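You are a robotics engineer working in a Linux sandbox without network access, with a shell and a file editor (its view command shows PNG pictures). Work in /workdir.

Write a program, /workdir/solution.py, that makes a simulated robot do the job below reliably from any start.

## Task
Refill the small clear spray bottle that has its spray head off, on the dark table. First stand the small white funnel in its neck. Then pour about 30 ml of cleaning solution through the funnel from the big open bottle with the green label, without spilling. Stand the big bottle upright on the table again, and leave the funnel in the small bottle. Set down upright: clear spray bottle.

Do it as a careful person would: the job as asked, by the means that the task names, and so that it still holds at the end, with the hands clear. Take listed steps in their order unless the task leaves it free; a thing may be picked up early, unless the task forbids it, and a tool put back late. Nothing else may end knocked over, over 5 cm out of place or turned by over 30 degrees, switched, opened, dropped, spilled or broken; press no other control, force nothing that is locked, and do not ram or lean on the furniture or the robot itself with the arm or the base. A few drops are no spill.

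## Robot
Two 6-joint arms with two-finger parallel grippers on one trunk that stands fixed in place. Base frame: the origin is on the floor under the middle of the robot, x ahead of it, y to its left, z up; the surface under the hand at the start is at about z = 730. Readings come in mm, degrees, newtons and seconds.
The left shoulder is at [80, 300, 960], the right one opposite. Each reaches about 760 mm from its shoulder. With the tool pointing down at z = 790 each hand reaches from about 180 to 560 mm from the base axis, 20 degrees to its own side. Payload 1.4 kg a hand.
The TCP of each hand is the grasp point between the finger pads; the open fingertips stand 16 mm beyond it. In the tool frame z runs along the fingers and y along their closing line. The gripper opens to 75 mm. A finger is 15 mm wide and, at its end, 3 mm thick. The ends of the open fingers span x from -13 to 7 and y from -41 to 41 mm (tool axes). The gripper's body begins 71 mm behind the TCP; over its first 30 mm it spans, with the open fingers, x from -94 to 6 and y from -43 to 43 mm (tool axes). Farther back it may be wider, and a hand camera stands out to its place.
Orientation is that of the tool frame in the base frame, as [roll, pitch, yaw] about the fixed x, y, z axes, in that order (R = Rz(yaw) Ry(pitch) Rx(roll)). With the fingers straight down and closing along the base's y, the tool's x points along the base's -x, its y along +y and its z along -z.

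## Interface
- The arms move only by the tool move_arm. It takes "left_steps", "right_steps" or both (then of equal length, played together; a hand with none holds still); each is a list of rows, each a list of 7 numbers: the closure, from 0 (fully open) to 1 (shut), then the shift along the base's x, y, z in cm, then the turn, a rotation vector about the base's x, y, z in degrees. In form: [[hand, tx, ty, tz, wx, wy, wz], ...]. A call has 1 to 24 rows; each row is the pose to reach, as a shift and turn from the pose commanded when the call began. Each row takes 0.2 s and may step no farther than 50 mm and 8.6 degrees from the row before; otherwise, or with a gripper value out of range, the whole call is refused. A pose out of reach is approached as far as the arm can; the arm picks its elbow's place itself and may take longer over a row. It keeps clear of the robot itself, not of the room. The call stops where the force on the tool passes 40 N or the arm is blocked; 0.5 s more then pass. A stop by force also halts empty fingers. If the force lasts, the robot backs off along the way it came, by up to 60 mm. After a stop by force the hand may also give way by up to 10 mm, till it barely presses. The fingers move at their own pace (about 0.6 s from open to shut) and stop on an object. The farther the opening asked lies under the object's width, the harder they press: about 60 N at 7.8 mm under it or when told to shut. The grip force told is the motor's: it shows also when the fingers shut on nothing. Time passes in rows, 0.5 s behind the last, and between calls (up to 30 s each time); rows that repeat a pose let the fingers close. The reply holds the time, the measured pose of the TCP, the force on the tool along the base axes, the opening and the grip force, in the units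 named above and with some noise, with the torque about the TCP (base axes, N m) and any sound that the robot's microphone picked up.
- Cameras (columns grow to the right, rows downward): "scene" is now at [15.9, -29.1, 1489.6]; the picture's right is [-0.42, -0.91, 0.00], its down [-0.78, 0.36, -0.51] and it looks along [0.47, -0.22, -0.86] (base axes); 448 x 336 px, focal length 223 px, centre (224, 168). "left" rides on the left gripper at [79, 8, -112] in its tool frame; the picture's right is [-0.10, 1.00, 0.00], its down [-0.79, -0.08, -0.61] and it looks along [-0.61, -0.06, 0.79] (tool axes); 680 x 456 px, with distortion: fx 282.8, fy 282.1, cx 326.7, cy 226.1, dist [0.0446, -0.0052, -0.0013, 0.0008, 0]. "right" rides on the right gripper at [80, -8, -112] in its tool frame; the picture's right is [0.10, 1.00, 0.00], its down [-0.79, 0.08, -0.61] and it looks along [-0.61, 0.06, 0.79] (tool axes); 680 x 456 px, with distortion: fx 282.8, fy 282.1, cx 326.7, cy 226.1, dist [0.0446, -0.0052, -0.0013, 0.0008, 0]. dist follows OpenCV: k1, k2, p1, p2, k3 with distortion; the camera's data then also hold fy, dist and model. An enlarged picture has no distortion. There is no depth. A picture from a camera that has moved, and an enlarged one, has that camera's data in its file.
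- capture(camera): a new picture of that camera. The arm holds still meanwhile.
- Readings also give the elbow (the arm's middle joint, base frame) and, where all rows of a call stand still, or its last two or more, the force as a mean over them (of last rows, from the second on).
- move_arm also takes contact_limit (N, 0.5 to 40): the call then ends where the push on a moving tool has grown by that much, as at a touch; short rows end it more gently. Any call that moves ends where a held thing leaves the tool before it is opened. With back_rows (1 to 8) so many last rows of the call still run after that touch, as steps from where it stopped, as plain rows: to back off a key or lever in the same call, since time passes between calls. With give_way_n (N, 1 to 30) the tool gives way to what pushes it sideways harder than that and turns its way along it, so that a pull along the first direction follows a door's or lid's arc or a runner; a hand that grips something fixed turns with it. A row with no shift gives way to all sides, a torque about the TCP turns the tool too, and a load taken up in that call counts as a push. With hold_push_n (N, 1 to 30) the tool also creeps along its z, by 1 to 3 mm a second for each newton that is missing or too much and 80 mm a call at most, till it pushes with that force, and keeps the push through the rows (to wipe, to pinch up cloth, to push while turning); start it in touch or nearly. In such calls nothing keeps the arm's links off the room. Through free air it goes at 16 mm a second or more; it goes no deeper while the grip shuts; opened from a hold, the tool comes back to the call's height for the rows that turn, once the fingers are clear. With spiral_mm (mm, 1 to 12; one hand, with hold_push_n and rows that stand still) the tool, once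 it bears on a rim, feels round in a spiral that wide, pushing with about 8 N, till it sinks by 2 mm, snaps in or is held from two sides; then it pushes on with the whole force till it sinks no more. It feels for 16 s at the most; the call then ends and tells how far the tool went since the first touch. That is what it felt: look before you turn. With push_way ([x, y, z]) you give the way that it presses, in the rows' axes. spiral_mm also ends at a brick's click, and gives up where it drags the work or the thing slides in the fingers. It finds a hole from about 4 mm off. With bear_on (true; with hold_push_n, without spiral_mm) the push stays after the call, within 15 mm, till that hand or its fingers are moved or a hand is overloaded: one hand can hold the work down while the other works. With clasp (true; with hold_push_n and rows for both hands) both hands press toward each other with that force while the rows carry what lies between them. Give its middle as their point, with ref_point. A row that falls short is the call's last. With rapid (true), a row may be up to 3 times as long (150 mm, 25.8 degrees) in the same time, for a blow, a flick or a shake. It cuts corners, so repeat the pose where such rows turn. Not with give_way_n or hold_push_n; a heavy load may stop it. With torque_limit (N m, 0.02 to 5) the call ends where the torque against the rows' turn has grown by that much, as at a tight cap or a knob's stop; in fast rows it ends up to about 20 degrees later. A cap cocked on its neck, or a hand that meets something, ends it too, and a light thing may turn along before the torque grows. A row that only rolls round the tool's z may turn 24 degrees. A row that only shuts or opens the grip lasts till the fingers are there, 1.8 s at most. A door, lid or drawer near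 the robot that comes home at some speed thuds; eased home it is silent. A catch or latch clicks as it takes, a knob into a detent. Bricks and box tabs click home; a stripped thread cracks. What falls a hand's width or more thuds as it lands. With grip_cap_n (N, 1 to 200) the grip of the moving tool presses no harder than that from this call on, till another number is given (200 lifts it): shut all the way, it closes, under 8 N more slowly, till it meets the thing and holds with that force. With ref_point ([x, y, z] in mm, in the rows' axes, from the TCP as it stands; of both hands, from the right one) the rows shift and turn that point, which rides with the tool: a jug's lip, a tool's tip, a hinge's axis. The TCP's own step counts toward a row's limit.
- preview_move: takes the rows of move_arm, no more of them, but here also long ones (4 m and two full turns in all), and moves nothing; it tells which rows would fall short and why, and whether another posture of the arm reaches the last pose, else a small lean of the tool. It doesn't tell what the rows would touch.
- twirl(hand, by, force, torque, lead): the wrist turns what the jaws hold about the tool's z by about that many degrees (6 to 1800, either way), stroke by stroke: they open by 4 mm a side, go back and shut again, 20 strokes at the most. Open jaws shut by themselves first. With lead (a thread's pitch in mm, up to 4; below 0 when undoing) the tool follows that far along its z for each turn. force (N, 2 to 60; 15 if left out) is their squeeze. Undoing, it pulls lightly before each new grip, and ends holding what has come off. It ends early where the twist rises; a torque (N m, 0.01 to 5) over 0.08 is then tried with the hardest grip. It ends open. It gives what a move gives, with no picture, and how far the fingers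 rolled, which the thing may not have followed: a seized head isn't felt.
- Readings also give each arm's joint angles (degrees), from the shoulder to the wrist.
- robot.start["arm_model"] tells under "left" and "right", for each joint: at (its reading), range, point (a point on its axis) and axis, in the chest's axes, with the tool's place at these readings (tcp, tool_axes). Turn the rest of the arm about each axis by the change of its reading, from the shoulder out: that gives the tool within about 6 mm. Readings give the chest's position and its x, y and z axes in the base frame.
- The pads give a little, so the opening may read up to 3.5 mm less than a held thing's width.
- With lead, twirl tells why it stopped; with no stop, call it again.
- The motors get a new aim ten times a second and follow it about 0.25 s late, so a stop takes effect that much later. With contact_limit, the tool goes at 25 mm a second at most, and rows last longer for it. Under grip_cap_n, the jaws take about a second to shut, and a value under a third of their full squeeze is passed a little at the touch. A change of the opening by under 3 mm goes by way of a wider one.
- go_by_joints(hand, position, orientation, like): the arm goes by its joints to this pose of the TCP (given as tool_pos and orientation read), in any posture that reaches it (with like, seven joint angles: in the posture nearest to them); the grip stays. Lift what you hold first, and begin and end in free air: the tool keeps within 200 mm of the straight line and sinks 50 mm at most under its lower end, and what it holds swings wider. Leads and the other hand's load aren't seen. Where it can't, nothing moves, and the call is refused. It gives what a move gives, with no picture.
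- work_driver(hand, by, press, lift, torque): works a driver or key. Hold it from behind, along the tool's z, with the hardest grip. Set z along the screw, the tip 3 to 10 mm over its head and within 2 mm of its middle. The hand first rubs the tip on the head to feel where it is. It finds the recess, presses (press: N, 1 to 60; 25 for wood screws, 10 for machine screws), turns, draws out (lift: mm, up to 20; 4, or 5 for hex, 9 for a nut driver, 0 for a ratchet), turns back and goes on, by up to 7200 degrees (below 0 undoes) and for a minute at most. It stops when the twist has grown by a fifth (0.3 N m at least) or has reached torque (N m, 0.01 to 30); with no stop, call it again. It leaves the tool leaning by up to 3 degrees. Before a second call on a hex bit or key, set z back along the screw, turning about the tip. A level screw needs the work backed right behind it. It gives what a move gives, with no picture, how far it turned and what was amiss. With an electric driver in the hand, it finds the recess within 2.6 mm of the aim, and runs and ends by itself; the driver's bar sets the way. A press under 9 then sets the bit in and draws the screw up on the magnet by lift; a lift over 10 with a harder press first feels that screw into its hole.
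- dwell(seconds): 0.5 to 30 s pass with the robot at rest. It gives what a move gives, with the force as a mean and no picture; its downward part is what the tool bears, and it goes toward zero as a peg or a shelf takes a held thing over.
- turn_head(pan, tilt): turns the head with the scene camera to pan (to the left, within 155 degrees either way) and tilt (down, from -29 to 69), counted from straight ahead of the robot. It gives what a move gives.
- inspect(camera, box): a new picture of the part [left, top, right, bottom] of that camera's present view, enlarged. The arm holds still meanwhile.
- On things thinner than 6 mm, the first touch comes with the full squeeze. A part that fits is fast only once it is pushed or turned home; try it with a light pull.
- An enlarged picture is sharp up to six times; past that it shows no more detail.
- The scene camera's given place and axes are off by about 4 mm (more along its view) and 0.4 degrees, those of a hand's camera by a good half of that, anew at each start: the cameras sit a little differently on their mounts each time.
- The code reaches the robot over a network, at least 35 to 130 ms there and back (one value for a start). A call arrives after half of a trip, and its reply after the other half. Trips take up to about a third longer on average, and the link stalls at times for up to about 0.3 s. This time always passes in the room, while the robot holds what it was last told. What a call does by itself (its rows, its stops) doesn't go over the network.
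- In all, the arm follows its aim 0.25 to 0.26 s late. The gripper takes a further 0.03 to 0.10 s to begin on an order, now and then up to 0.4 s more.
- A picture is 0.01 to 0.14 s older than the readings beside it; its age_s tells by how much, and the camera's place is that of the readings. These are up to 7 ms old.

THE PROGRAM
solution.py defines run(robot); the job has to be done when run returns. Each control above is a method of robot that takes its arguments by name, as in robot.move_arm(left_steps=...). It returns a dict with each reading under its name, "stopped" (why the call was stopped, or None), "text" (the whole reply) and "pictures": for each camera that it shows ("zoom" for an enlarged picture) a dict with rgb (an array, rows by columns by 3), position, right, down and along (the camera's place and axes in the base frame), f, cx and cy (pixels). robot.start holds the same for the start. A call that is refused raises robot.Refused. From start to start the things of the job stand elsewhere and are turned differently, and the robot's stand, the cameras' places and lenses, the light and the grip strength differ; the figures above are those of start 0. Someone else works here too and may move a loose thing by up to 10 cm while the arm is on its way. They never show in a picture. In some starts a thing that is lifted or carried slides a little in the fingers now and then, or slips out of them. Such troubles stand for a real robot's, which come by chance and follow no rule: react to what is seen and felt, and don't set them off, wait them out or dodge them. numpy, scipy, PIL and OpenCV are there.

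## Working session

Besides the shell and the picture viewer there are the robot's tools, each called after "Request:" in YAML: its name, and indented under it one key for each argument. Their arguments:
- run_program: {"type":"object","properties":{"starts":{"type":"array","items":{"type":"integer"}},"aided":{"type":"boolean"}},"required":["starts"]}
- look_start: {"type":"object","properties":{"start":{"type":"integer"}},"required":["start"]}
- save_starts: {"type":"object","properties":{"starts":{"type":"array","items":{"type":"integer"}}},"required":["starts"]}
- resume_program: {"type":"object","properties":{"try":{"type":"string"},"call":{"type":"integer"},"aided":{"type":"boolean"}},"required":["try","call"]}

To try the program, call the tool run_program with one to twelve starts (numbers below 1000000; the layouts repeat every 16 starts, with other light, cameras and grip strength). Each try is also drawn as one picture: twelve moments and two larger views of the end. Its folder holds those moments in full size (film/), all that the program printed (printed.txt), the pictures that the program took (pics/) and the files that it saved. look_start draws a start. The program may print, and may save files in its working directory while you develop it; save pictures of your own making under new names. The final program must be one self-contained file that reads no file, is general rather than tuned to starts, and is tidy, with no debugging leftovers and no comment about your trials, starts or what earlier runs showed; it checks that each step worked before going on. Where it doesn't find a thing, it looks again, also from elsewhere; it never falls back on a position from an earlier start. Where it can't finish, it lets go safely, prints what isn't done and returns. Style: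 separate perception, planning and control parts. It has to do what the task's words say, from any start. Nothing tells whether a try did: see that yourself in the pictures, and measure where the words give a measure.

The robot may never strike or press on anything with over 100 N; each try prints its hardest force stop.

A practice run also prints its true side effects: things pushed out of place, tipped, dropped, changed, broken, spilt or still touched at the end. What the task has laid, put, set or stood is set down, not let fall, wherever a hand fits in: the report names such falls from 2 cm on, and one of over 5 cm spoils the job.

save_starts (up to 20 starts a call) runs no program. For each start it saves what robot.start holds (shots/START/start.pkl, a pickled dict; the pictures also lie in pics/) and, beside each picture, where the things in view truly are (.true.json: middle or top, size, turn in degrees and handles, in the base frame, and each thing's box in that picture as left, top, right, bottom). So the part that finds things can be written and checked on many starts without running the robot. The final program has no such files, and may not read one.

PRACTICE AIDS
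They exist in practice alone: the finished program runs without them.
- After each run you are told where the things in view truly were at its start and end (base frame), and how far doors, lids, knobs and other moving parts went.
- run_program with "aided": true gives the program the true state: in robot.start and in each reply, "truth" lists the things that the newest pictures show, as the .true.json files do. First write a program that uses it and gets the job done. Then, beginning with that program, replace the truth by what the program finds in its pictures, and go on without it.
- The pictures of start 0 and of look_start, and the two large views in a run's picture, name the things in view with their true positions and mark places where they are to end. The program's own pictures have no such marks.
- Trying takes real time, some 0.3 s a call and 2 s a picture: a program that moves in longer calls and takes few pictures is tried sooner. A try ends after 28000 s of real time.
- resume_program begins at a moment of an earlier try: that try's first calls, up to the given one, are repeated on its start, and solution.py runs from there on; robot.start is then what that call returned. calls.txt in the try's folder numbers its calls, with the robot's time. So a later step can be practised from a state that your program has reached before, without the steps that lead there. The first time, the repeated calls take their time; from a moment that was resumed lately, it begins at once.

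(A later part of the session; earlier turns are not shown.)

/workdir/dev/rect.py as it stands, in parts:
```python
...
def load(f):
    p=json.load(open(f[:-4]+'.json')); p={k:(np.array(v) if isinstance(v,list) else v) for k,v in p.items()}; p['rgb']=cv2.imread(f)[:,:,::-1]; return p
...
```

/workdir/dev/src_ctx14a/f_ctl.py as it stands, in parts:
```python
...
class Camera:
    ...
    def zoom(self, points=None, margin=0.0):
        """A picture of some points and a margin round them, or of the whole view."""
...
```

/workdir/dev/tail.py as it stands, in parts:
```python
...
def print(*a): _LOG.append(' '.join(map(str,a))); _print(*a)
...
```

```bash
cd /workdir; cat src/e_plan.py
```

```text
YAWS = np.arange(-180, 180, 15)
OTHER = {"left": "right", "right": "left"}


def park_posture(arm, pitch=60):
    """The hand high and drawn back, out of the head's view of the table."""
    pose = Pose(np.array([225.0, 295.0 if arm.side == "left" else -295.0, 1090.0]), tool_axes(0, 60))
    return arm.solve([pose.turned([0, pitch - 60, 0], pose.out([-44, 0, -165]))])[0][0]


def upright_frame(place, height=0.0):
    """A frame at a height on a thing, its z along the thing's axis."""
    rest = turn([0, 180 * place.upturned, 0])
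    return Pose(place.at(height), turn(turn_between(rest @ UP, place.axis)) @ rest)


def opening_round(width):
    return min(1.15 * width + 15, FULL_OPENING)


def path_score(space, path, level_axis):
    """How good a path of joint angles is: roomy, short, and with a tool's level_axis well above level."""
    p, R = space.arm.chain(path)[:2]
    leeways, rises = space.arm.leeway(path), np.ones(1) if level_axis is None else (R @ level_axis)[:, 2]
    if leeways.min() < min(*leeways[[0, -1]], 12) - 2 or rises.min() < min(np.cos(np.radians(68)), rises[0] - 0.02):
        return -np.inf
    gaps, run = space.gap(path), np.r_[0, np.cumsum(np.linalg.norm(np.diff(p, axis=0), axis=1))]
    wanted = np.minimum(np.minimum(gaps[0] + 0.15 * run, gaps[-1] + 0.15 * (run[-1] - run)), ROOMY + 10)
    return np.min(gaps - wanted) - 0.01 * run[-1] if gaps.min() > min(*gaps[[0, -1]] - 3, 10) else -np.inf


def route(space, start, goal, level_axis=None):
    """A clear path of joint angles to a goal posture, or None. Detours are tried only where the plain ways fail."""
    def by_way_of(postures, up, down):
        stations = [up[-1], *postures, down[-1]]
        return np.vstack([up, *map(joint_line, stations, stations[1:]), down[::-1]])

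    arm = space.arm
    first, last = arm.poses([start, goal])
    lifts = [(straight(arm, [first, first.shifted(early * UP)], start), straight(arm, [last, last.shifted(late * UP)], goal))
             for early, late in ((0, 0), (60, 60), (0, 70), (70, 0), (130, 130))]
    lifts = [(up, down) for up, down in lifts if up is not None and down is not None]
    plain = [straight(arm, [first, last], start)] + [by_way_of(hub, *lift) for lift in lifts for hub in ([], [park_posture(arm)])]
    asides = (start + goal) / 2 + np.random.default_rng(0).uniform(-1, 1, (40, 6)) * (25, 30, 30, 35, 25, 30)
    for paths in (plain, (by_way_of([aside], *lift) for aside in asides for lift in lifts[:2])):
        scored = [(path_score(space, path, level_axis), path) for path in paths if path is not None and np.abs(path[-1] - goal).max() < 1]
        score, path = max(scored, key=lambda pair: pair[0], default=(-np.inf, None))
        if score > -np.inf:
            return path
    return None


def way_out(space, pose):
    """A pose a little back or up from one among the things, where the hand has most room; or None."""
    ways = [UP] if space.held is not None else [-pose.R[:, 2], unit(UP - pose.R[:, 2]), UP]
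    for distances in ((45, 65), (25, 35)):
        courses = [[pose.shifted(distance * way) for distance in distances] for way in ways]
        room = space.rate(courses)[0]
        if room.max() > -50:
            return courses[np.argmax(room)][-1]
    return None


def sight_gap(scene, eye, place, heights):
    """How clear the view of a thing is, in front of it and behind it, where the dark table should be."""
    targets = np.array([place.at(height) for height in heights])
    ends = eye + (targets - eye) * ((eye[2] - TABLE_Z) / np.maximum(eye[2] - targets[:, 2:], 10))
    front = gap_to_things(scene.things, np.linspace(eye, targets, 24)).min() - 20
    behind = min(gap_to_things(scene.things, np.linspace(targets, ends, 12)).min() - 20, depth_inside(scene.table, ends[:, :2]).min() - 20)
    if len(scene.litter):
        behind = min(behind, 0.5 * (cKDTree(scene.litter).query(np.linspace(targets, ends, 12)[6:, :, :2])[0].min() - 28))
    return min(front, 0) + 0.25 * np.clip(behind, -30, 0)


def backed(pose, back, rise):
    """A tool's pose, drawn back along the fingers and raised."""
    return pose.shifted(rise * UP - back * pose.R[:, 2])


def tool_yaw(pose):
    return yaw_of(pose.R[:, 1]) - 90


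@dataclass
class Grip:
    """How a hand takes a thing: its heading and pitch as if the thing stood, the height on the thing and the place on the pads."""
    yaw: float
    pitch: float
    height: float
    pad: tuple

    def pose(self, place, back=0.0, rise=0.0):
        """The tool's pose on the thing, or backed off from it."""
        frame = upright_frame(place, self.height)
        R = frame.R @ tool_axes(self.yaw, self.pitch)
        return backed(Pose(frame.p - R @ self.pad, R), back, rise)

    def held(self):
        return standing((0, 0)).into(self.pose(standing((0, 0))))


def held_axes(held):
    """The axes of a held thing in the tool's frame: ahead, along the fingers' closing line, and its own."""
    ahead = unit(np.cross([0, 1, 0], held.axis))
    return np.c_[ahead, np.cross(held.axis, ahead), held.axis]


def carrying_pose(held, place, yaw):
    """The pose of a tool that heads along yaw and has a held thing at a place."""
    R = upright_frame(place).R @ turn(yaw * UP) @ held_axes(held).T
    return Pose(place.foot - R @ held.foot, R)


@dataclass
class Choice:
    """A rated way to do a step, with the postures of its course."""
    score: float
    how: object
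    postures: np.ndarray

    @property
    def posture(self):
        return self.postures[0]


def ranked(space, options, courses, liking):
    """The options whose courses leave room enough, the best first."""
    choices = [Choice(min(gap, ROOMY) + liking(option) - 8 * space.failures(course), option, postures)
               for option, course, gap, postures in zip(options, courses, *space.rate(courses)) if gap > space.least_gap]
    return sorted(choices, key=lambda choice: -choice.score)


def pair_score(first, second):
    return min(first.score, second.score) + 0.2 * (first.score + second.score)


def swing(arm, place, yaw):
    """By how much a heading differs from the way that the arm points to a place."""
    return abs((yaw - yaw_of(place.foot - arm.base) + 180) % 360 - 180)


def looking_pose(eye, target, yaw, dip, distance, over):
    """The tool's pose whose camera looks at a target along yaw and dip, with the fingers steeper by over."""
    R = tool_axes(yaw, dip + over)
    return Pose(target - distance * tool_axes(yaw, dip)[:, 2] - R @ eye, R)


def plan_vantage(spaces, eyes, spot):
    """(side, choice) for a free hand to look down on a spot of the table, best not from the head's side; or None."""
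    views = [(yaw, dip) for yaw in YAWS for dip in (55, 65, 78)]
    plans = [(side, choice) for side, space in spaces.items() if space.held is None
             for choice in ranked(space, views, [[looking_pose(eyes[side], spot, *view, 400, 27)] for view in views],
                                  lambda view: 0.1 * min(angle_between(heading(view[0]), spot * [1, 1, 0]), 70) - 0.1 * view[1])]
    return max(plans, key=lambda plan: plan[1].score, default=None)


# ---- The funnel ----

FUNNEL_APPROACH = ((80.0, 40.0), (30.0, 27.0), (10.0, 13.0), (0.0, 0.0))  # back along the fingers, and up
SEATING_PITCHES = (70, 62, 80, 55, 48, 40)  # with steeper ones the funnel would hide the neck from the hand's camera
LEAST_SCORE = 5.0  # of a pick with which the funnel goes straight to the spray bottle
TIPPING = 80.0  # a funnel that is tipped so far from its mouth has its middle as high as before


def rim_grips(funnel, pitches):
    """Grips on two opposite points of the rim."""
    if funnel.upright:
        return [Grip(yaw, pitch, 57.0 if pitch < 90 else 61.0, (-4, 0, 0)) for pitch in pitches for yaw in YAWS]
    return [] if funnel.upturned else side_grips(funnel, pitches, 57.0, (-4, 0, 5))


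def spout_grips(funnel):
    """Grips that take little room, but serve only to move the funnel."""
    if funnel.upturned:
        return [Grip(yaw, pitch - 180, 11.0, (-1, 0, 8)) for pitch in (36, 45, 54, 126, 134) for yaw in YAWS]
    return [] if funnel.upright else side_grips(funnel, range(-30, 210, 10), 15.0, (-1, 0, 10))


def side_grips(funnel, pitches, height, pad):
    """Grips from above on a funnel that lies on its side."""
    return [Grip(yaw_of(funnel.axis) + roll, pitch, height, pad)
            for pitch in pitches for roll in np.arange(-21, 22, 7) + (0 if pitch < 90 else 180)]


def plan_funnel_pick(space, eye, grips):
    """Rates some grips that are all equally wide."""
    if not grips:
        return []
    scene, funnel = space.scene.without(FUNNEL), space.scene.place_of(FUNNEL)
    courses = [[grip.pose(funnel, *step) for step in FUNNEL_APPROACH] for grip in grips]
    hand = hand_balls(opening_round(FUNNEL.width(grips[0].height)))
    return ranked(replace(space, scene=scene, hand=hand), grips, courses, lambda grip: (
        sight_gap(scene, grip.pose(funnel).out(eye), funnel, (10, 57))
        - 0.04 * swing(space.arm, funnel, tool_yaw(grip.pose(funnel)))))


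def plan_funnel_seating(space, eye, held):
    """Headings from which a held funnel goes into the neck while the hand's camera sees its spout.

    Each course begins so far back that the camera sees the spray bottle down to its foot.
    """
    forward, _, upward = held_axes(held)[2]
    if forward < 0.05 or upward > -0.4:
        return []
    scene, small = space.scene.without(FUNNEL, SMALL), space.scene.place_of(SMALL)
    stations = ((SMALL.height + 33, max(SMALL.radius + (eye[0] - 6 - 190 * forward) / upward, 0)), (SMALL.height + 33, 0), (SEAT, 0))
    courses = {yaw: [carrying_pose(held, Place(small.at(height) - back * heading(yaw), small.axis), yaw)
                     for height, back in stations] for yaw in YAWS}
    return ranked(replace(space, scene=scene), YAWS, list(courses.values()), lambda yaw: (
        min(sight_gap(scene, pose.out(eye), small, (10, 50, 94)) for pose in courses[yaw][:2]) - 0.04 * swing(space.arm, small, yaw)))


def plan_seating(spaces, eyes):
    """(side, pick, seating) to bring the funnel straight to the spray bottle, or None."""
    plans = [(side, replace(pick, score=pick.score - 0.25 * abs(pitch - 68)), seating)
             for side, space in spaces.items() for pitch in SEATING_PITCHES
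             for pick in plan_funnel_pick(space, eyes[side], rim_grips(space.scene.place_of(FUNNEL), [pitch]))[:1]
             for seating in plan_funnel_seating(space, eyes[side], pick.how.held())[:1] if pick.score > LEAST_SCORE]
    return max(plans, key=lambda plan: pair_score(*plan[1:]), default=None)


def moved(place, shift, rotation):
    """A thing's place after a turn about its middle, and a shift."""
    axis = turn(rotation) @ place.axis
    return Place(place.at(30) + shift - 30 * axis, axis)


def funnel_turns(funnel, pose):
    """Turns with which a funnel, gripped in a pose, may be put down. One on its mouth is tipped past its balance."""
    if funnel.upright:
        return [np.zeros(3)]
    tips = (-TIPPING, TIPPING) if funnel.upturned else (0,)
    return [turn_vector(turn(yaw * UP) @ turn(tip * pose.R[:, 1])) for tip in tips for yaw in YAWS[::2]]


def plan_funnel_shift(spaces, eyes):
    """(side, pick, move) to put a funnel that is hard to get at in a better place first, or None.

    A move's way is a shift and a turn; its posture is that above the new place.
    """
    funnel, scene = spaces["left"].scene.place_of(FUNNEL), spaces["left"].scene.without(FUNNEL)
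    picks = [(side, pick) for grips in (rim_grips(funnel, range(-30, 210, 10)), spout_grips(funnel))
             for side, space in spaces.items() for pick in plan_funnel_pick(space, eyes[side], grips)[:3]]
    middle = funnel.at(30) * [1, 1, 0]
    spots = [np.array([x, y, 0.0]) for x in range(270, 500, 55) for y in range(-275, 300, 55)]
    spots = [spot for spot in spots if depth_inside(scene.table, spot[:2]) > 90 and is_free(scene, spot, 75)]
    spots = sorted(spots, key=lambda spot: np.linalg.norm(spot - middle) + np.linalg.norm(spot[:2] - scene.place_of(SMALL).foot[:2]) / 3)
    for side, pick in sorted(picks, key=lambda pair: -pair[1].score):
        pose = pick.how.pose(funnel)
        turned = [(rotation, pose.turned(rotation, funnel.at(30))) for rotation in funnel_turns(funnel, pose)]
        moves = [(spot - middle, rotation) for spot in spots[:24] for rotation, _ in turned]
        courses = [[end.shifted(spot - middle + rise * UP) for rise in (60, 5)] for spot in spots[:24] for _, end in turned]
        space = replace(spaces[side], scene=scene, held=thing_balls(FUNNEL, pick.how.held()))
        plans = []
        for move in ranked(space, moves, courses, lambda move: -np.linalg.norm(move, axis=1) @ (0.03, 0.02))[:60]:
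            then = scene.including(FUNNEL, at_rest(moved(funnel, *move.how)))
            seating = plan_seating({name: replace(other, scene=then) for name, other in spaces.items()}, eyes)
            plans += [(move.score + pair_score(*seating[1:]), move)] if seating else []
            if len(plans) > 3:
                break
        if plans:
            return side, pick, max(plans, key=lambda plan: plan[0])[1]
    return None


def is_free(scene, spot, radius):
    """Whether the table is bare within a radius of a spot."""
    point = np.array([[spot[0], spot[1], TABLE_Z]])
    return gap_to_things(scene.things, point)[0] > radius and np.all(np.linalg.norm(scene.litter - spot[:2], axis=1) > radius - 15)


# ---- The big bottle ----

BIG_HOLDS = ((25, 78), (33, 74), (18, 88), (25, 100), (33, 100), (25, 110), (17, 108), (10, 110))  # pitch and height
BIG_APPROACH = ((60.0, 55.0), (55.0, 20.0), (22.0, 8.0), (0.0, 0.0))
BIG_LIFT = ((0.0, 25.0), (15.0, 70.0), (55.0, 120.0))
LIP_RADIUS = 10.4


def big_scout(grip, place):
    """A pose above the bottle's height from which the hand's camera sees all of it."""
    return Pose(place.at(175) - 150 * heading(grip.yaw), tool_axes(grip.yaw, 46))


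def plan_big_pick(space):
    scene, big = space.scene.without(BIG), space.scene.place_of(BIG)
    grips = [Grip(yaw, pitch, height, (-3, 0, 0)) for pitch, height in BIG_HOLDS for yaw in np.arange(-180, 180, 5)]
    grips = [grip for grip in grips if swing(space.arm, big, grip.yaw) < 90]
    courses = [[big_scout(grip, big)] + [grip.pose(big, *step) for step in BIG_APPROACH + BIG_LIFT] for grip in grips]
    return ranked(replace(space, scene=scene), grips, courses, lambda grip: (
        -0.3 * abs(grip.pitch - 27) - 0.3 * max(grip.height - 80, 0) - 0.05 * swing(space.arm, big, grip.yaw)))


def plan_standing(space, held, place, yaw):
    """Moves (shift, turn) from the bottle's old place and the hand's old heading with which it can be stood down.

    The bottle may have turned in the fingers, so the old place may be out of reach.
    """
    inset = min(depth_inside(space.scene.table, place.foot[:2]) - 1, 60)
    shifts = [np.zeros(3)] + [distance * heading(way) for distance in (12, 25, 40, 70, 110, 160) for way in YAWS[::2]]
    moves = [(shift, by * UP) for shift in shifts for by in (0, -12, 12, -24, 24)
             if depth_inside(space.scene.table, (place.foot + shift)[:2]) > inset]
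    poses = [carrying_pose(held, Place(place.foot + shift, UP), yaw + rotation[2]) for shift, rotation in moves]
    courses = [[backed(pose, *step) for step in BIG_LIFT[::-1]] + [pose] for pose in poses]
    return ranked(replace(space, hand=hand_balls(FULL_OPENING), least_gap=space.least_gap - 4), moves, courses,
                  lambda move: -np.linalg.norm(move, axis=1) @ (0.8, 0.5))


@dataclass
class Pour:
    """The way that the bottle tips, and by how much that differs from the heading of the hand on it."""
    yaw: float
    skew: float

    TILTS = (55, 65, 74, 80, 88)
    HEIGHTS = (80, 57, 44, 37, 31)  # of the lip over the funnel's rim
    BEYOND = (-20, -5, 5, 6.5, 6)  # of the lip past the funnel's middle, as the first thin stream curls back under the lip

    def pose(self, held, rim, tilt, shift=(0, 0, 0)):
        """The tool's pose for a tilt; rim is the funnel's upright frame, shift is (onward, left, up)."""
        in_tool = held_axes(held) @ turn(self.skew * UP)
        way = rim.R @ turn(self.yaw * UP)
        R = way @ turn([0, tilt, 0]) @ in_tool.T
        lip = np.array([np.interp(tilt, self.TILTS, self.BEYOND), 0, np.interp(tilt, self.TILTS, self.HEIGHTS)])
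        return Pose(rim.p + way @ (lip + shift) - R @ (held.at(BIG.height) + LIP_RADIUS * in_tool[:, 0]), R)

    def peek(self, held, rim):
        """A pose near the pour from which the hand's camera sees past the bottle to the funnel."""
        return self.pose(held, rim, 60, (32, 1.3 * self.skew - 112 * np.sign(self.skew), 20))

    def entry(self, held, rim):
        """The poses from the peek on to a tilt at which nothing runs out yet."""
        return [self.pose(held, rim, 64, (0, 0, 25)), self.pose(held, rim, 70)]

    def course(self, held, rim):
        return [self.peek(held, rim)] + self.entry(held, rim) + [self.pose(held, rim, tilt) for tilt in (78, 87)]


def plan_pours(space, eye, held):
    ready = space.scene.place_of(READY)
    rim = upright_frame(ready, READY.height)
    pours = [Pour(yaw, skew) for skew in (-45, -37, -28, -15, 15, 28, 37, 45) for yaw in YAWS]
    return ranked(space, pours, [pour.course(held, rim) for pour in pours], lambda pour: (
        0.5 * sight_gap(space.scene.without(READY), pour.peek(held, rim).out(eye), ready, (10, 60)) - 0.1 * abs(abs(pour.skew) - 30)))


def plan_lookout(space, eye, load):
    """Poses from which the free hand's camera sees the liquid rise; load holds the big bottle's balls."""
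    scene, ready = space.scene, space.scene.place_of(READY)
    middle = ready.at(40)
    views = [(yaw, dip, distance, over) for yaw in YAWS for dip in (20, 28, 36) for distance in (270, 340, 420, 520) for over in (20, 32)]
    eyes = np.array([middle - distance * tool_axes(yaw, dip)[:, 2] for yaw, dip, distance, _ in views])
    lines = np.linspace(eyes[:, None], [ready.at(height) for height in (5, 40, 75)], 24)
    free = gap_to_balls(np.vstack([load, space.other_arm]), lines).min((0, 2)) - 22
    near = np.linalg.norm(eyes - space.arm.base, axis=1) < 720
    options = [(looking_pose(eye, middle, yaw, dip, distance, over), 0.5 * min(gap, 12) - 0.02 * distance - 0.4 * dip - 0.1 * over)
               for (yaw, dip, distance, over), gap, in_reach in zip(views, free, near) if in_reach and gap > 0]
    space = replace(space, hand=space.hand + [0, 0, 0, 10])
    choices = ranked(space, options, [[option[0]] for option in options],
                     lambda option: option[1] + 15 + sight_gap(scene.without(READY), option[0].out(eye), ready, (10, 50)))
    return [choice for choice in choices if space.gap(choice.posture[None])[0] > 18]


def carrying(space, held):
    return replace(space, scene=space.scene.without(BIG), hand=hand_balls(2 * BIG.radius), held=thing_balls(BIG, held), target=READY)


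def plan_filling(spaces, eyes):
    """(side, pick, pour, the other hand's lookout) with a clear way between them, or None."""
    plans = []
    for side, space in spaces.items():
        picks = {(pick.how.pitch, pick.how.height): pick for pick in plan_big_pick(space)[::-1]}
        for pick in picks.values():
            held = pick.how.held()
            plans += [(side, pick, pour) for pour in plan_pours(carrying(space, held), eyes[side], held)[:4]]
    for side, pick, pour in sorted(plans, key=lambda plan: -pair_score(*plan[1:]))[:10]:
        space, held, watcher = spaces[side], pick.how.held(), spaces[OTHER[side]]
        load = np.vstack([thing_balls(BIG, held.out_of(pose)) for pose in space.arm.poses(pour.postures[2:])])
        taking, pouring = (space.arm.body(choice.postures, space.hand) for choice in (pick, pour))
        lookouts = plan_lookout(replace(watcher, other_arm=np.vstack([pouring, load])), eyes[OTHER[side]], load)
        lookouts = [lookout for lookout in lookouts if replace(watcher, other_arm=taking).gap(lookout.postures)[0] > 18]
        for lookout in lookouts[:9:2]:
            watched = replace(space, other_arm=watcher.arm.body(lookout.posture, watcher.hand))
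            if route(watched, park_posture(space.arm), pick.posture) is not None and route(
                    replace(carrying(watched, held), target=None), pick.postures[-1], pour.posture, held.axis) is not None:
                return side, pick, pour, lookout
    return None
```

```bash
cd /workdir; cat dev/mont.py; grep -l "left the tool" runs/*/printed.txt | while read f; do echo $f; grep -c "left the tool" $f; done | paste - -; ls runs | wc -l
```

```text
import sys,cv2,numpy as np
# usage: mont.py out cols width files...
out,cols,w=sys.argv[1],int(sys.argv[2]),int(sys.argv[3]); fs=sys.argv[4:]
ims=[]
for f in fs:
    i=cv2.imread(f); h=int(w*0.75); s=min(w/i.shape[1],h/i.shape[0])
    i=cv2.resize(i,None,fx=s,fy=s,interpolation=cv2.INTER_AREA if s<1 else cv2.INTER_CUBIC)
    c=np.zeros((h,w,3),np.uint8); c[:min(h,i.shape[0]),:min(w,i.shape[1])]=i[:h,:w]
    p=f.split('/'); cv2.putText(c,(p[1][:14]+' ' if len(p)>2 else '')+p[-1][:-4],(3,12),0,0.42,(0,255,255),1); ims.append(c)
while len(ims)%cols: ims.append(np.zeros_like(ims[0]))
cv2.imwrite(out,np.vstack([np.hstack(ims[i:i+cols]) for i in range(0,len(ims),cols)]))
runs/034_start95/printed.txt	2
runs/037_start124/printed.txt	2
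runs/038_start131/printed.txt	4
runs/041_start161/printed.txt	2
runs/041_start163/printed.txt	1
runs/042_start176/printed.txt	1
runs/044_start188/printed.txt	2
runs/051_start215/printed.txt	1
runs/051_start219/printed.txt	2
182
```

```bash
cd /workdir; for f in $(grep -l "left the tool" runs/*/printed.txt); do echo "== $f"; grep -h "Trouble\|slipped\|Done\|Not done" $f | grep -v "^\[" | cut -c1-130 | uniq | head -8; done; ls runs/051_start215/pics/*.png | tail -60 | xargs -n1 basename | tr '\n' ' '
```

```text
== runs/034_start95/printed.txt
Trouble: the right arm was held up: stopped in row 7 (right hand): the held thing left the tool; the commanded pose is now the mea
The solution bottle has slipped out of the fingers.
Trouble: the right arm was held up: out of reach.
Trouble: the spray bottle with the funnel isn't where it was.
Trouble: the right arm was held up: out of reach.
Trouble: the left arm was held up: out of reach.
Not done: only 0 ml have been poured.
== runs/037_start124/printed.txt
Trouble: the funnel isn't where it was.
    raise Trouble(f"the {self.side} arm was stopped ({reply['stopped']})")
<run_path>.Trouble: the right arm was stopped (stopped in row 10 (right hand): the held thing left the tool; the commanded pose is
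== runs/038_start131/printed.txt
Trouble: stopped in row 6 (left hand): the held thing left the tool; the commanded pose is now the measured one.
The solution bottle has slipped out of the fingers.
Trouble: stopped in row 7 (left hand): the held thing left the tool; the commanded pose is now the measured one.
The solution bottle has slipped out of the fingers.
Done: the funnel stands in the spray bottle, which holds about 32 ml.
== runs/041_start161/printed.txt
Trouble: stopped in row 7 (right hand): the held thing left the tool; the commanded pose is now the measured one.
The solution bottle has slipped out of the fingers.
Trouble: stopped in row 7 (right hand): the held thing left the tool; the commanded pose is now the measured one.
The solution bottle has slipped out of the fingers.
Done: the funnel stands in the spray bottle, which holds about 31 ml.
== runs/041_start163/printed.txt
Trouble: stopped in row 6 (left hand): the held thing left the tool; the commanded pose is now the measured one.
The solution bottle has slipped out of the fingers.
Done: the funnel stands in the spray bottle, which holds about 33 ml.
== runs/042_start176/printed.txt
Trouble: stopped in row 1 (right hand): the held thing left the tool; the commanded pose is now the measured one.
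The solution bottle has slipped out of the fingers.
Done: the funnel stands in the spray bottle, which holds about 28 ml.
== runs/044_start188/printed.txt
Trouble: stopped in row 7 (left hand): the held thing left the tool; the commanded pose is now the measured one.
The solution bottle has slipped out of the fingers.
Trouble: the funnel or a bottle can't be seen.
Not done: only 0 ml have been poured; the solution bottle isn't seen standing free on the table.
== runs/051_start215/printed.txt
Trouble: the funnel isn't where it was.
Trouble: the funnel won't go into the neck.
Trouble: stopped in row 17 (right hand): the held thing left the tool; the commanded pose is now the measured one.
The solution bottle has slipped out of the fingers.
Done: the funnel stands in the spray bottle, which holds about 28 ml.
== runs/051_start219/printed.txt
Trouble: stopped in row 7 (right hand): the held thing left the tool; the commanded pose is now the measured one.
The solution bottle has slipped out of the fingers.
Trouble: stopped in row 5 (right hand): the held thing left the tool; the commanded pose is now the measured one.
The solution bottle has slipped out of the fingers.
Done: the funnel stands in the spray bottle, which holds about 28 ml.
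240_zoom.png 242_zoom.png 243_zoom.png 245_zoom.png 246_zoom.png 249_zoom.png 250_zoom.png 252_zoom.png 253_zoom.png 255_zoom.png 256_zoom.png 258_zoom.png 259_zoom.png 261_zoom.png 262_zoom.png 264_zoom.png 265_zoom.png 267_zoom.png 268_zoom.png 270_zoom.png 271_zoom.png 273_zoom.png 274_zoom.png 276_zoom.png 277_zoom.png 280_zoom.png 281_zoom.png 283_zoom.png 284_zoom.png 286_zoom.png 287_zoom.png 290_zoom.png 294_zoom.png 304_zoom.png 305_zoom.png 306_zoom.png 307_zoom.png 308_zoom.png 309_zoom.png 310_zoom.png 313_zoom.png 314_zoom.png 315_zoom.png 316_zoom.png 317_zoom.png 318_zoom.png 319_zoom.png 320_zoom.png 321_zoom.png 322_zoom.png 324_zoom.png 325_zoom.png 326_zoom.png 327_zoom.png 328_zoom.png 329_zoom.png 330_zoom.png 331_zoom.png 332_zoom.png 333_zoom.png 
```

```bash
cd /workdir; P=runs/051_start219/pics; python3 dev/mont.py dev/m.png 4 400 $P/089_zoom.png $P/091_zoom.png $P/094_zoom.png $P/096_zoom.png $P/099_zoom.png $P/102_zoom.png $P/113_zoom.png $P/125_zoom.png $P/127_zoom.png $P/130_zoom.png $P/132_zoom.png $P/134_zoom.png $P/136_zoom.png $P/140_zoom.png $P/150_zoom.png $P/162_zoom.png
```

```text
(no output)
```

View /workdir/dev/m.png

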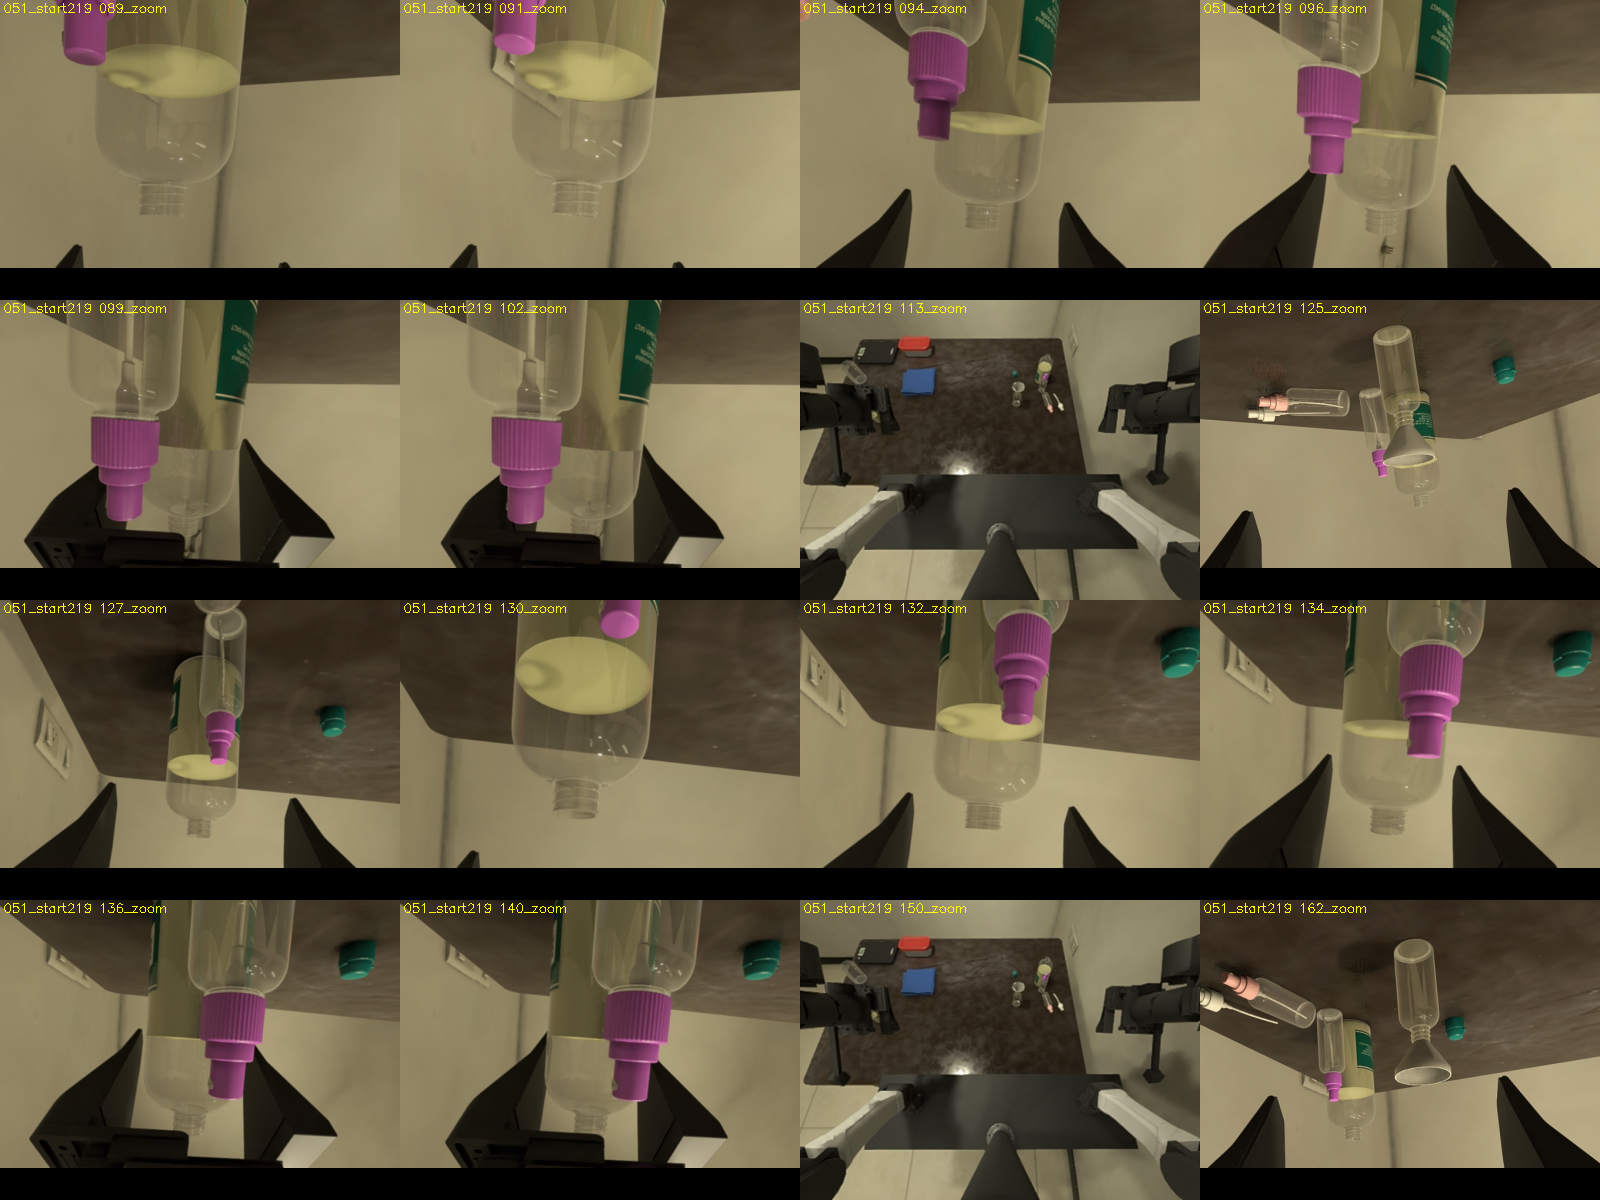

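```bash
cd /workdir; P=runs/051_start219/pics; python3 dev/mont.py dev/m.png 4 400 $P/072_zoom.png $P/084_zoom.png $P/087_zoom.png $P/164_zoom.png $P/166_zoom.png $P/168_zoom.png $P/171_zoom.png $P/173_zoom.png $P/176_zoom.png $P/181_zoom.png $P/184_zoom.png $P/185_zoom.png $P/187_zoom.png $P/188_zoom.png $P/248_zoom.png $P/250_zoom.png
```

```text
(no output)
```

View /workdir/dev/m.png

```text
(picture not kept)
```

```bash
cd /workdir; cat src/c_survey.py | sed -n 1,330p
```

```text
PLACE_SD = np.array([5.0, 5.0, 2.0])  # how far a thing may seem off its spot for each degree of doubt


def closed_hull(points):
    hull = cv2.approxPolyDP(cv2.convexHull(np.asarray(points, np.float32)), 6.0, True)
    hull = cv2.convexHull(hull)[:, 0].astype(float)
    return np.vstack([hull, hull[:1]])


def table_outline(overview):
    """The closed border (x, y) of the dark table top as far as it shows."""
    bright = overview.tones(1.0)[..., 0]
    free = overview.hidden == 0
    dark_level, light_level = np.percentile(bright[free], [12, 92])
    dark = ndimage.binary_opening((bright < 0.62 * dark_level + 0.38 * light_level) & free, iterations=3)
    labels, _ = ndimage.label(dark)
    rows, columns = np.nonzero(labels == 1 + np.argmax(np.bincount(labels[dark], minlength=2)[1:]))
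    return closed_hull(overview.on_level(np.c_[columns, rows], TABLE_Z)[:, :2])


def scan_table(view, maps, shape, places, count):
    """The best few places for a thing within 20 mm of some places on the table."""
    steps = np.arange(-20, 20, 2.5)
    shifts = np.stack(np.meshgrid(steps, steps, [0.0]), -1).reshape(-1, 3)
    found = []
    for place in places:
        points, normals = shape.outline(view, place, 80)
        pixels = np.round(view.project(points + shifts[:, None])).astype(int)
        u, v = np.clip(pixels, 0, np.array(view.size) - 1).transpose(2, 0, 1)
        ways = np.argmax(normals @ EDGE_WAYS.T, 1)
        crosswise = sum(maps[(ways + aside) % len(EDGE_WAYS), v, u] for aside in (-5, 5))  # high in any busy pattern
        scores = np.mean(maps[ways, v, u] - 0.25 * crosswise, 1)
        found.append((scores.max(), Place(place.foot + shifts[np.argmax(scores)], place.axis)))
    best = []
    for _, place in sorted(found, key=lambda pair: -pair[0]):
        rivals = [other for other in best if np.linalg.norm(place.at(shape.height / 2) - other.at(shape.height / 2)) < 45]
        if len(rivals) < 2 and all(np.linalg.norm(place.foot - other.foot) > 15 for other in rivals):
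            best.append(place)
        if len(best) == count:
            break
    return best


def spots_near(view, marked, spots, height, reach, least):
    """Those of some spots near which, at a height over the table, more than a few marked pixels lie."""
    rows, columns = np.nonzero((marked & (view.hidden == 0))[::4, ::4])
    points = view.on_level(4 * np.c_[columns, rows], TABLE_Z + height)[:, :2]
    return [spot for spot in spots if np.sum(np.linalg.norm(points - spot, axis=1) < reach) > least]


def lying(xy, yaw):
    """The place of a funnel that lies on its side, its middle over xy and its mouth toward yaw."""
    axis = turn([0, 0, yaw]) @ turn([0, 69.5, 0]) @ UP
    return Place(np.array([xy[0], xy[1], TABLE_Z + 15.5]) - 30 * axis, axis)


def on_its_mouth(xy):
    return Place(np.array([xy[0], xy[1], TABLE_Z + FUNNEL.height]), -UP)


def at_rest(place):
    """The nearest place in which a thing can rest on the table."""
    if place.upturned:
        return on_its_mouth(place.at(FUNNEL.height))
    return standing(place.foot) if place.upright else lying(place.at(30), yaw_of(place.axis))


def fallen_funnel(view, maps, spots, doubt):
    """The best sighting of a funnel on its side or on its mouth near some spots.

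    The two may show the same outline, the first with the rim's ring in it, so the second has to fit clearly better.
    """
    bright = view.tones(1.5)[..., 0]
    spots = spots_near(view, bright > np.percentile(bright[view.hidden == 0], 15) + 0.7, spots, 20, 50, 8)
    places = scan_table(view, maps, FUNNEL, [lying(spot, yaw) for spot in spots for yaw in range(0, 360, 20)], 30)
    places += scan_table(view, maps, FUNNEL, map(on_its_mouth, spots), 4)
    return max((fit(view, FUNNEL, place, place, doubt * PLACE_SD, 8, 3.0) for place in places),
               key=lambda sighting: sighting.weight - 0.13 * sighting.place.upturned, default=None)


def with_one_funnel(view, trials):
    """Drops the trials that go against the better guess: the funnel stands in the spray bottle, or it doesn't."""
    cones = [fit_apart(view, sighting.place)[1] for shape, sighting in trials if shape is READY and sighting.match > 0.45]
    on_table = max((sighting.match for shape, sighting in trials if shape is FUNNEL), default=0)
    seated = any(cone.good and cone.match > max(on_table, 0.6) for cone in cones)
    return [trial for trial in trials if trial[0] not in ((FUNNEL, SMALL) if seated else (READY,))]


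def things_on_table(view, spots, shapes, doubt):
    """(shape, place) of what is near some spots. The best matches are taken first and hide what is behind them."""
    maps = edge_maps(view, 1.0, 3)
    spots = spots_near(view, maps.max(0) > 0.75, spots, 40, 55, 3)
    trials = with_one_funnel(view, [
        (shape, fit(view, shape, place, place, doubt * PLACE_SD, doubt, 2.0)) for shape in shapes
        for place in scan_table(view, maps, shape, map(standing, spots), 6 if shape is CAPPED else 3)])
    if max((sighting.match for shape, sighting in trials if shape is FUNNEL), default=1) < 0.8:
        fallen = fallen_funnel(view, maps, spots, doubt)
        trials += [(FUNNEL, fallen)] if fallen else []
    things, robot_hides = [], view.hidden
    for shape, first in sorted(trials, key=lambda trial: -trial[1].weight):
        foot, view.hidden = first.place.foot, robot_hides.copy()
        taken = any(np.linalg.norm(place.foot - foot) < 22 or other is shape is not CAPPED for other, place in things)
        if taken or first.match < 0.45:
            continue
        hide_nearer(view, things, first.place)
        sighting = judged(view, shape, fit(view, shape, first.place, first.place, doubt * PLACE_SD, doubt, 1.0))
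        if sighting.seen > 0.3 and sighting.match > max(0.6, 1.1 - sighting.seen):
            things.append((shape, sighting.place))
    for shape, place in things:
        shape.hide(view, place, 2.0)
    return [(shape, at_rest(place)) for shape, place in things]


def litter(view, table):
    """Spots (x, y) where something light or coloured lies on the table."""
    tones = view.tones(1.5)[::3, ::3]
    plain = ndimage.median_filter(tones[::4, ::4], (13, 13, 1))
    odd = tones - cv2.resize(plain, tones.shape[1::-1])
    rows, columns = np.nonzero(((odd[..., 0] > 0.7) | (np.abs(odd[..., 1]) > 0.3)) & (view.hidden[::3, ::3] == 0))
    spots = view.on_level(3 * np.c_[columns, rows], TABLE_Z + 12)[:, :2]
    cells, counts = np.unique(np.round(spots[depth_inside(table, spots) > 12] / 14), axis=0, return_counts=True)
    return 14 * cells[counts > 3]


@dataclass
class Scene:
    """The table's border, what is on it as (shape, place), and spots of low litter."""
    table: np.ndarray
    things: list
    litter: np.ndarray

    def place_of(self, shape):
        return next((place for other, place in self.things if other is shape), None)

    def without(self, *shapes):
        return Scene(self.table, [thing for thing in self.things if thing[0] not in shapes], self.litter)

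    def including(self, shape, place):
        return Scene(self.table, self.without(shape).things + [(shape, place)], self.litter)

    def missing(self):
        needed = (FUNNEL, SMALL, BIG) if self.place_of(READY) is None else (BIG,)
        return {shape for shape in needed if self.place_of(shape) is None}

    def completed(self, other):
        """With the missing things that another scene has, in the stead of what they were taken for."""
        things, litter = self.things, self.litter
        for shape, place in other.things:
            wanted = shape in self.missing() or (shape is READY and self.missing() - {BIG})
            apart = [np.linalg.norm(known.at(30) - place.at(30)) > kind.radius + 15 for kind, known in things]
            if wanted and all(clear or kind is not BIG for clear, (kind, _) in zip(apart, things)):
                things = [thing for clear, thing in zip(apart, things) if clear] + [(shape, place)]
                litter = litter[np.linalg.norm(litter - place.at(30)[:2], axis=1) > 60]
        return Scene(self.table, things, litter)


def read_scene(view, table, shapes, doubt=1.0):
    """What a large view shows on the table; doubt is by how many degrees the camera's pose may be off."""
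    spots = np.stack(np.meshgrid(np.arange(130, 950, 40.0), np.arange(-900, 901, 40.0)), -1).reshape(-1, 2)
    things = things_on_table(view, spots[depth_inside(table, spots) > -60], (*shapes, CAPPED), doubt)
    return Scene(table, things, litter(view, table))


class Gauge:
    """Reads the level in the spray bottle: the far edge of what has turned yellow since a first view."""

    RADIUS, FLOOR, ML_PER_MM = 16.3, 3.5, 1.02  # of the bottle's inside
    FAINTEST = 0.028  # least change of the green-to-blue tint that counts as liquid

    def __init__(self, view, place, known_ml):
        known = self.FLOOR + known_ml / self.ML_PER_MM if known_ml else 0.0
        away = unit(np.cross(np.cross(place.axis, place.foot - view.frame.p), place.axis))
        spokes = turn(np.arange(-39, 40, 3)[:, None] * place.axis) @ away
        self.heights = np.arange(known - 6, 72, 0.25)
        self.beginnings = np.count_nonzero(self.heights <= 1.3 * known)
        self.points = place.foot + self.RADIUS * spokes + self.heights[:, None, None] * place.axis
        self.first = self.yellow(view)

    def yellow(self, view):
        logs = np.log(sample(cv2.GaussianBlur(view.rgb, (0, 0), 1), view.project(self.points)) + 8)
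        return logs[..., 1] - logs[..., 2]

    def stretch(self, excess):
        """The stretch of heights with the greatest sum that begins about the first view's level, as a slice."""
        sums = np.r_[0, np.cumsum(excess)]
        gains = np.triu(sums - sums[:self.beginnings, None])
        return slice(*np.unravel_index(np.argmax(gains), gains.shape))

    def level(self, view):
        """The level in mm, or 0 where no new liquid shows."""
        change = np.median(self.yellow(view) - self.first, axis=1)
        liquid = change[self.stretch(change - self.FAINTEST)]
        if np.sum(liquid - self.FAINTEST) < 8 * self.FAINTEST:
            return 0.0
        half = max(0.5 * np.median(liquid[-60:]), self.FAINTEST)
        return float(self.heights[self.stretch(change - half).stop - 1])

    def content(self, view):
        """What the bottle holds in ml, or 0 where no new liquid shows."""
        return max(self.ML_PER_MM * (self.level(view) - self.FLOOR), 0.0)
```

```bash
cd /workdir; P=runs/051_start215/pics; python3 - <<'E'
import json,glob
for f in sorted(glob.glob('/workdir/runs/051_start215/pics/*zoom.json'))[-110:-20]:
    j=json.load(open(f)); print(f[-13:-10], [round(x) for x in j['position']], round(j['f']), end=' | ')
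E
```

```text
132 [456, 81, 890] 516 | 135 [455, 80, 887] 514 | 142 [10, 0, 1479] 179 | 143 [10, 0, 1479] 715 | 144 [10, 0, 1479] 715 | 145 [10, 0, 1479] 715 | 146 [10, 0, 1479] 715 | 147 [10, 0, 1479] 715 | 148 [10, 0, 1479] 715 | 151 [259, 210, 913] 494 | 153 [328, 87, 870] 480 | 155 [333, 85, 866] 518 | 157 [337, 83, 862] 517 | 160 [340, 83, 862] 515 | 162 [340, 83, 862] 515 | 164 [340, 83, 859] 515 | 166 [342, 82, 858] 514 | 168 [343, 82, 855] 515 | 170 [343, 82, 863] 473 | 173 [344, 81, 862] 513 | 175 [343, 82, 860] 515 | 177 [343, 82, 859] 513 | 179 [342, 82, 856] 514 | 181 [341, 83, 854] 514 | 183 [340, 83, 846] 514 | 185 [340, 83, 840] 514 | 188 [340, 84, 833] 514 | 194 [10, 0, 1479] 179 | 195 [10, 0, 1479] 715 | 196 [10, 0, 1479] 715 | 197 [10, 0, 1479] 715 | 198 [10, 0, 1479] 715 | 199 [10, 0, 1479] 715 | 200 [10, 0, 1479] 715 | 204 [406, 338, 910] 730 | 206 [427, -360, 931] 569 | 208 [511, -326, 890] 548 | 211 [513, -320, 855] 444 | 213 [536, -305, 823] 351 | 215 [554, -298, 804] 311 | 218 [553, -297, 804] 302 | 223 [507, -317, 944] 302 | 228 [290, 21, 1030] 364 | 229 [290, 21, 1030] 632 | 231 [307, 17, 1037] 348 | 232 [307, 17, 1037] 863 | 234 [310, 16, 1035] 348 | 235 [310, 16, 1035] 852 | 238 [285, -74, 1012] 348 | 239 [405, 337, 908] 1170 | 240 [405, 337, 908] 1012 | 242 [285, -76, 1014] 348 | 243 [405, 337, 908] 1012 | 245 [290, -76, 1014] 348 | 246 [405, 337, 908] 1012 | 249 [294, -76, 1015] 348 | 250 [405, 337, 908] 1012 | 252 [296, -76, 1015] 348 | 253 [405, 337, 908] 1012 | 255 [298, -77, 1015] 348 | 256 [405, 337, 908] 1012 | 258 [301, -77, 1016] 348 | 259 [405, 337, 908] 1012 | 261 [303, -78, 1016] 348 | 262 [405, 337, 908] 1012 | 264 [306, -79, 1017] 348 | 265 [405, 337, 908] 1012 | 267 [308, -80, 1018] 348 | 268 [405, 337, 908] 1012 | 270 [310, -80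, 1018] 348 | 271 [405, 337, 908] 1012 | 273 [312, -81, 1018] 348 | 274 [405, 337, 908] 1012 | 276 [309, -81, 1020] 348 | 277 [405, 337, 908] 1012 | 280 [303, -77, 1020] 348 | 281 [405, 337, 908] 1012 | 283 [305, -80, 1021] 348 | 284 [405, 337, 908] 1012 | 286 [306, -80, 1021] 348 | 287 [405, 337, 908] 1012 | 290 [406, 338, 908] 1012 | 294 [309, 17, 1036] 348 | 304 [10, 0, 1479] 179 | 305 [10, 0, 1479] 715 | 306 [10, 0, 1479] 715 | 307 [10, 0, 1479] 715 | 308 [10, 0, 1479] 715 | 309 [10, 0, 1479] 715 | 310 [10, 0, 1479] 715 | 
```

```bash
cd /workdir; P=runs/051_start215/pics; python3 dev/mont.py dev/m.png 4 400 $P/215_zoom.png $P/218_zoom.png $P/223_zoom.png $P/228_zoom.png $P/234_zoom.png $P/238_zoom.png $P/286_zoom.png $P/294_zoom.png $P/290_zoom.png $P/304_zoom.png $P/307_zoom.png $P/310_zoom.png
```

```text
(no output)
```

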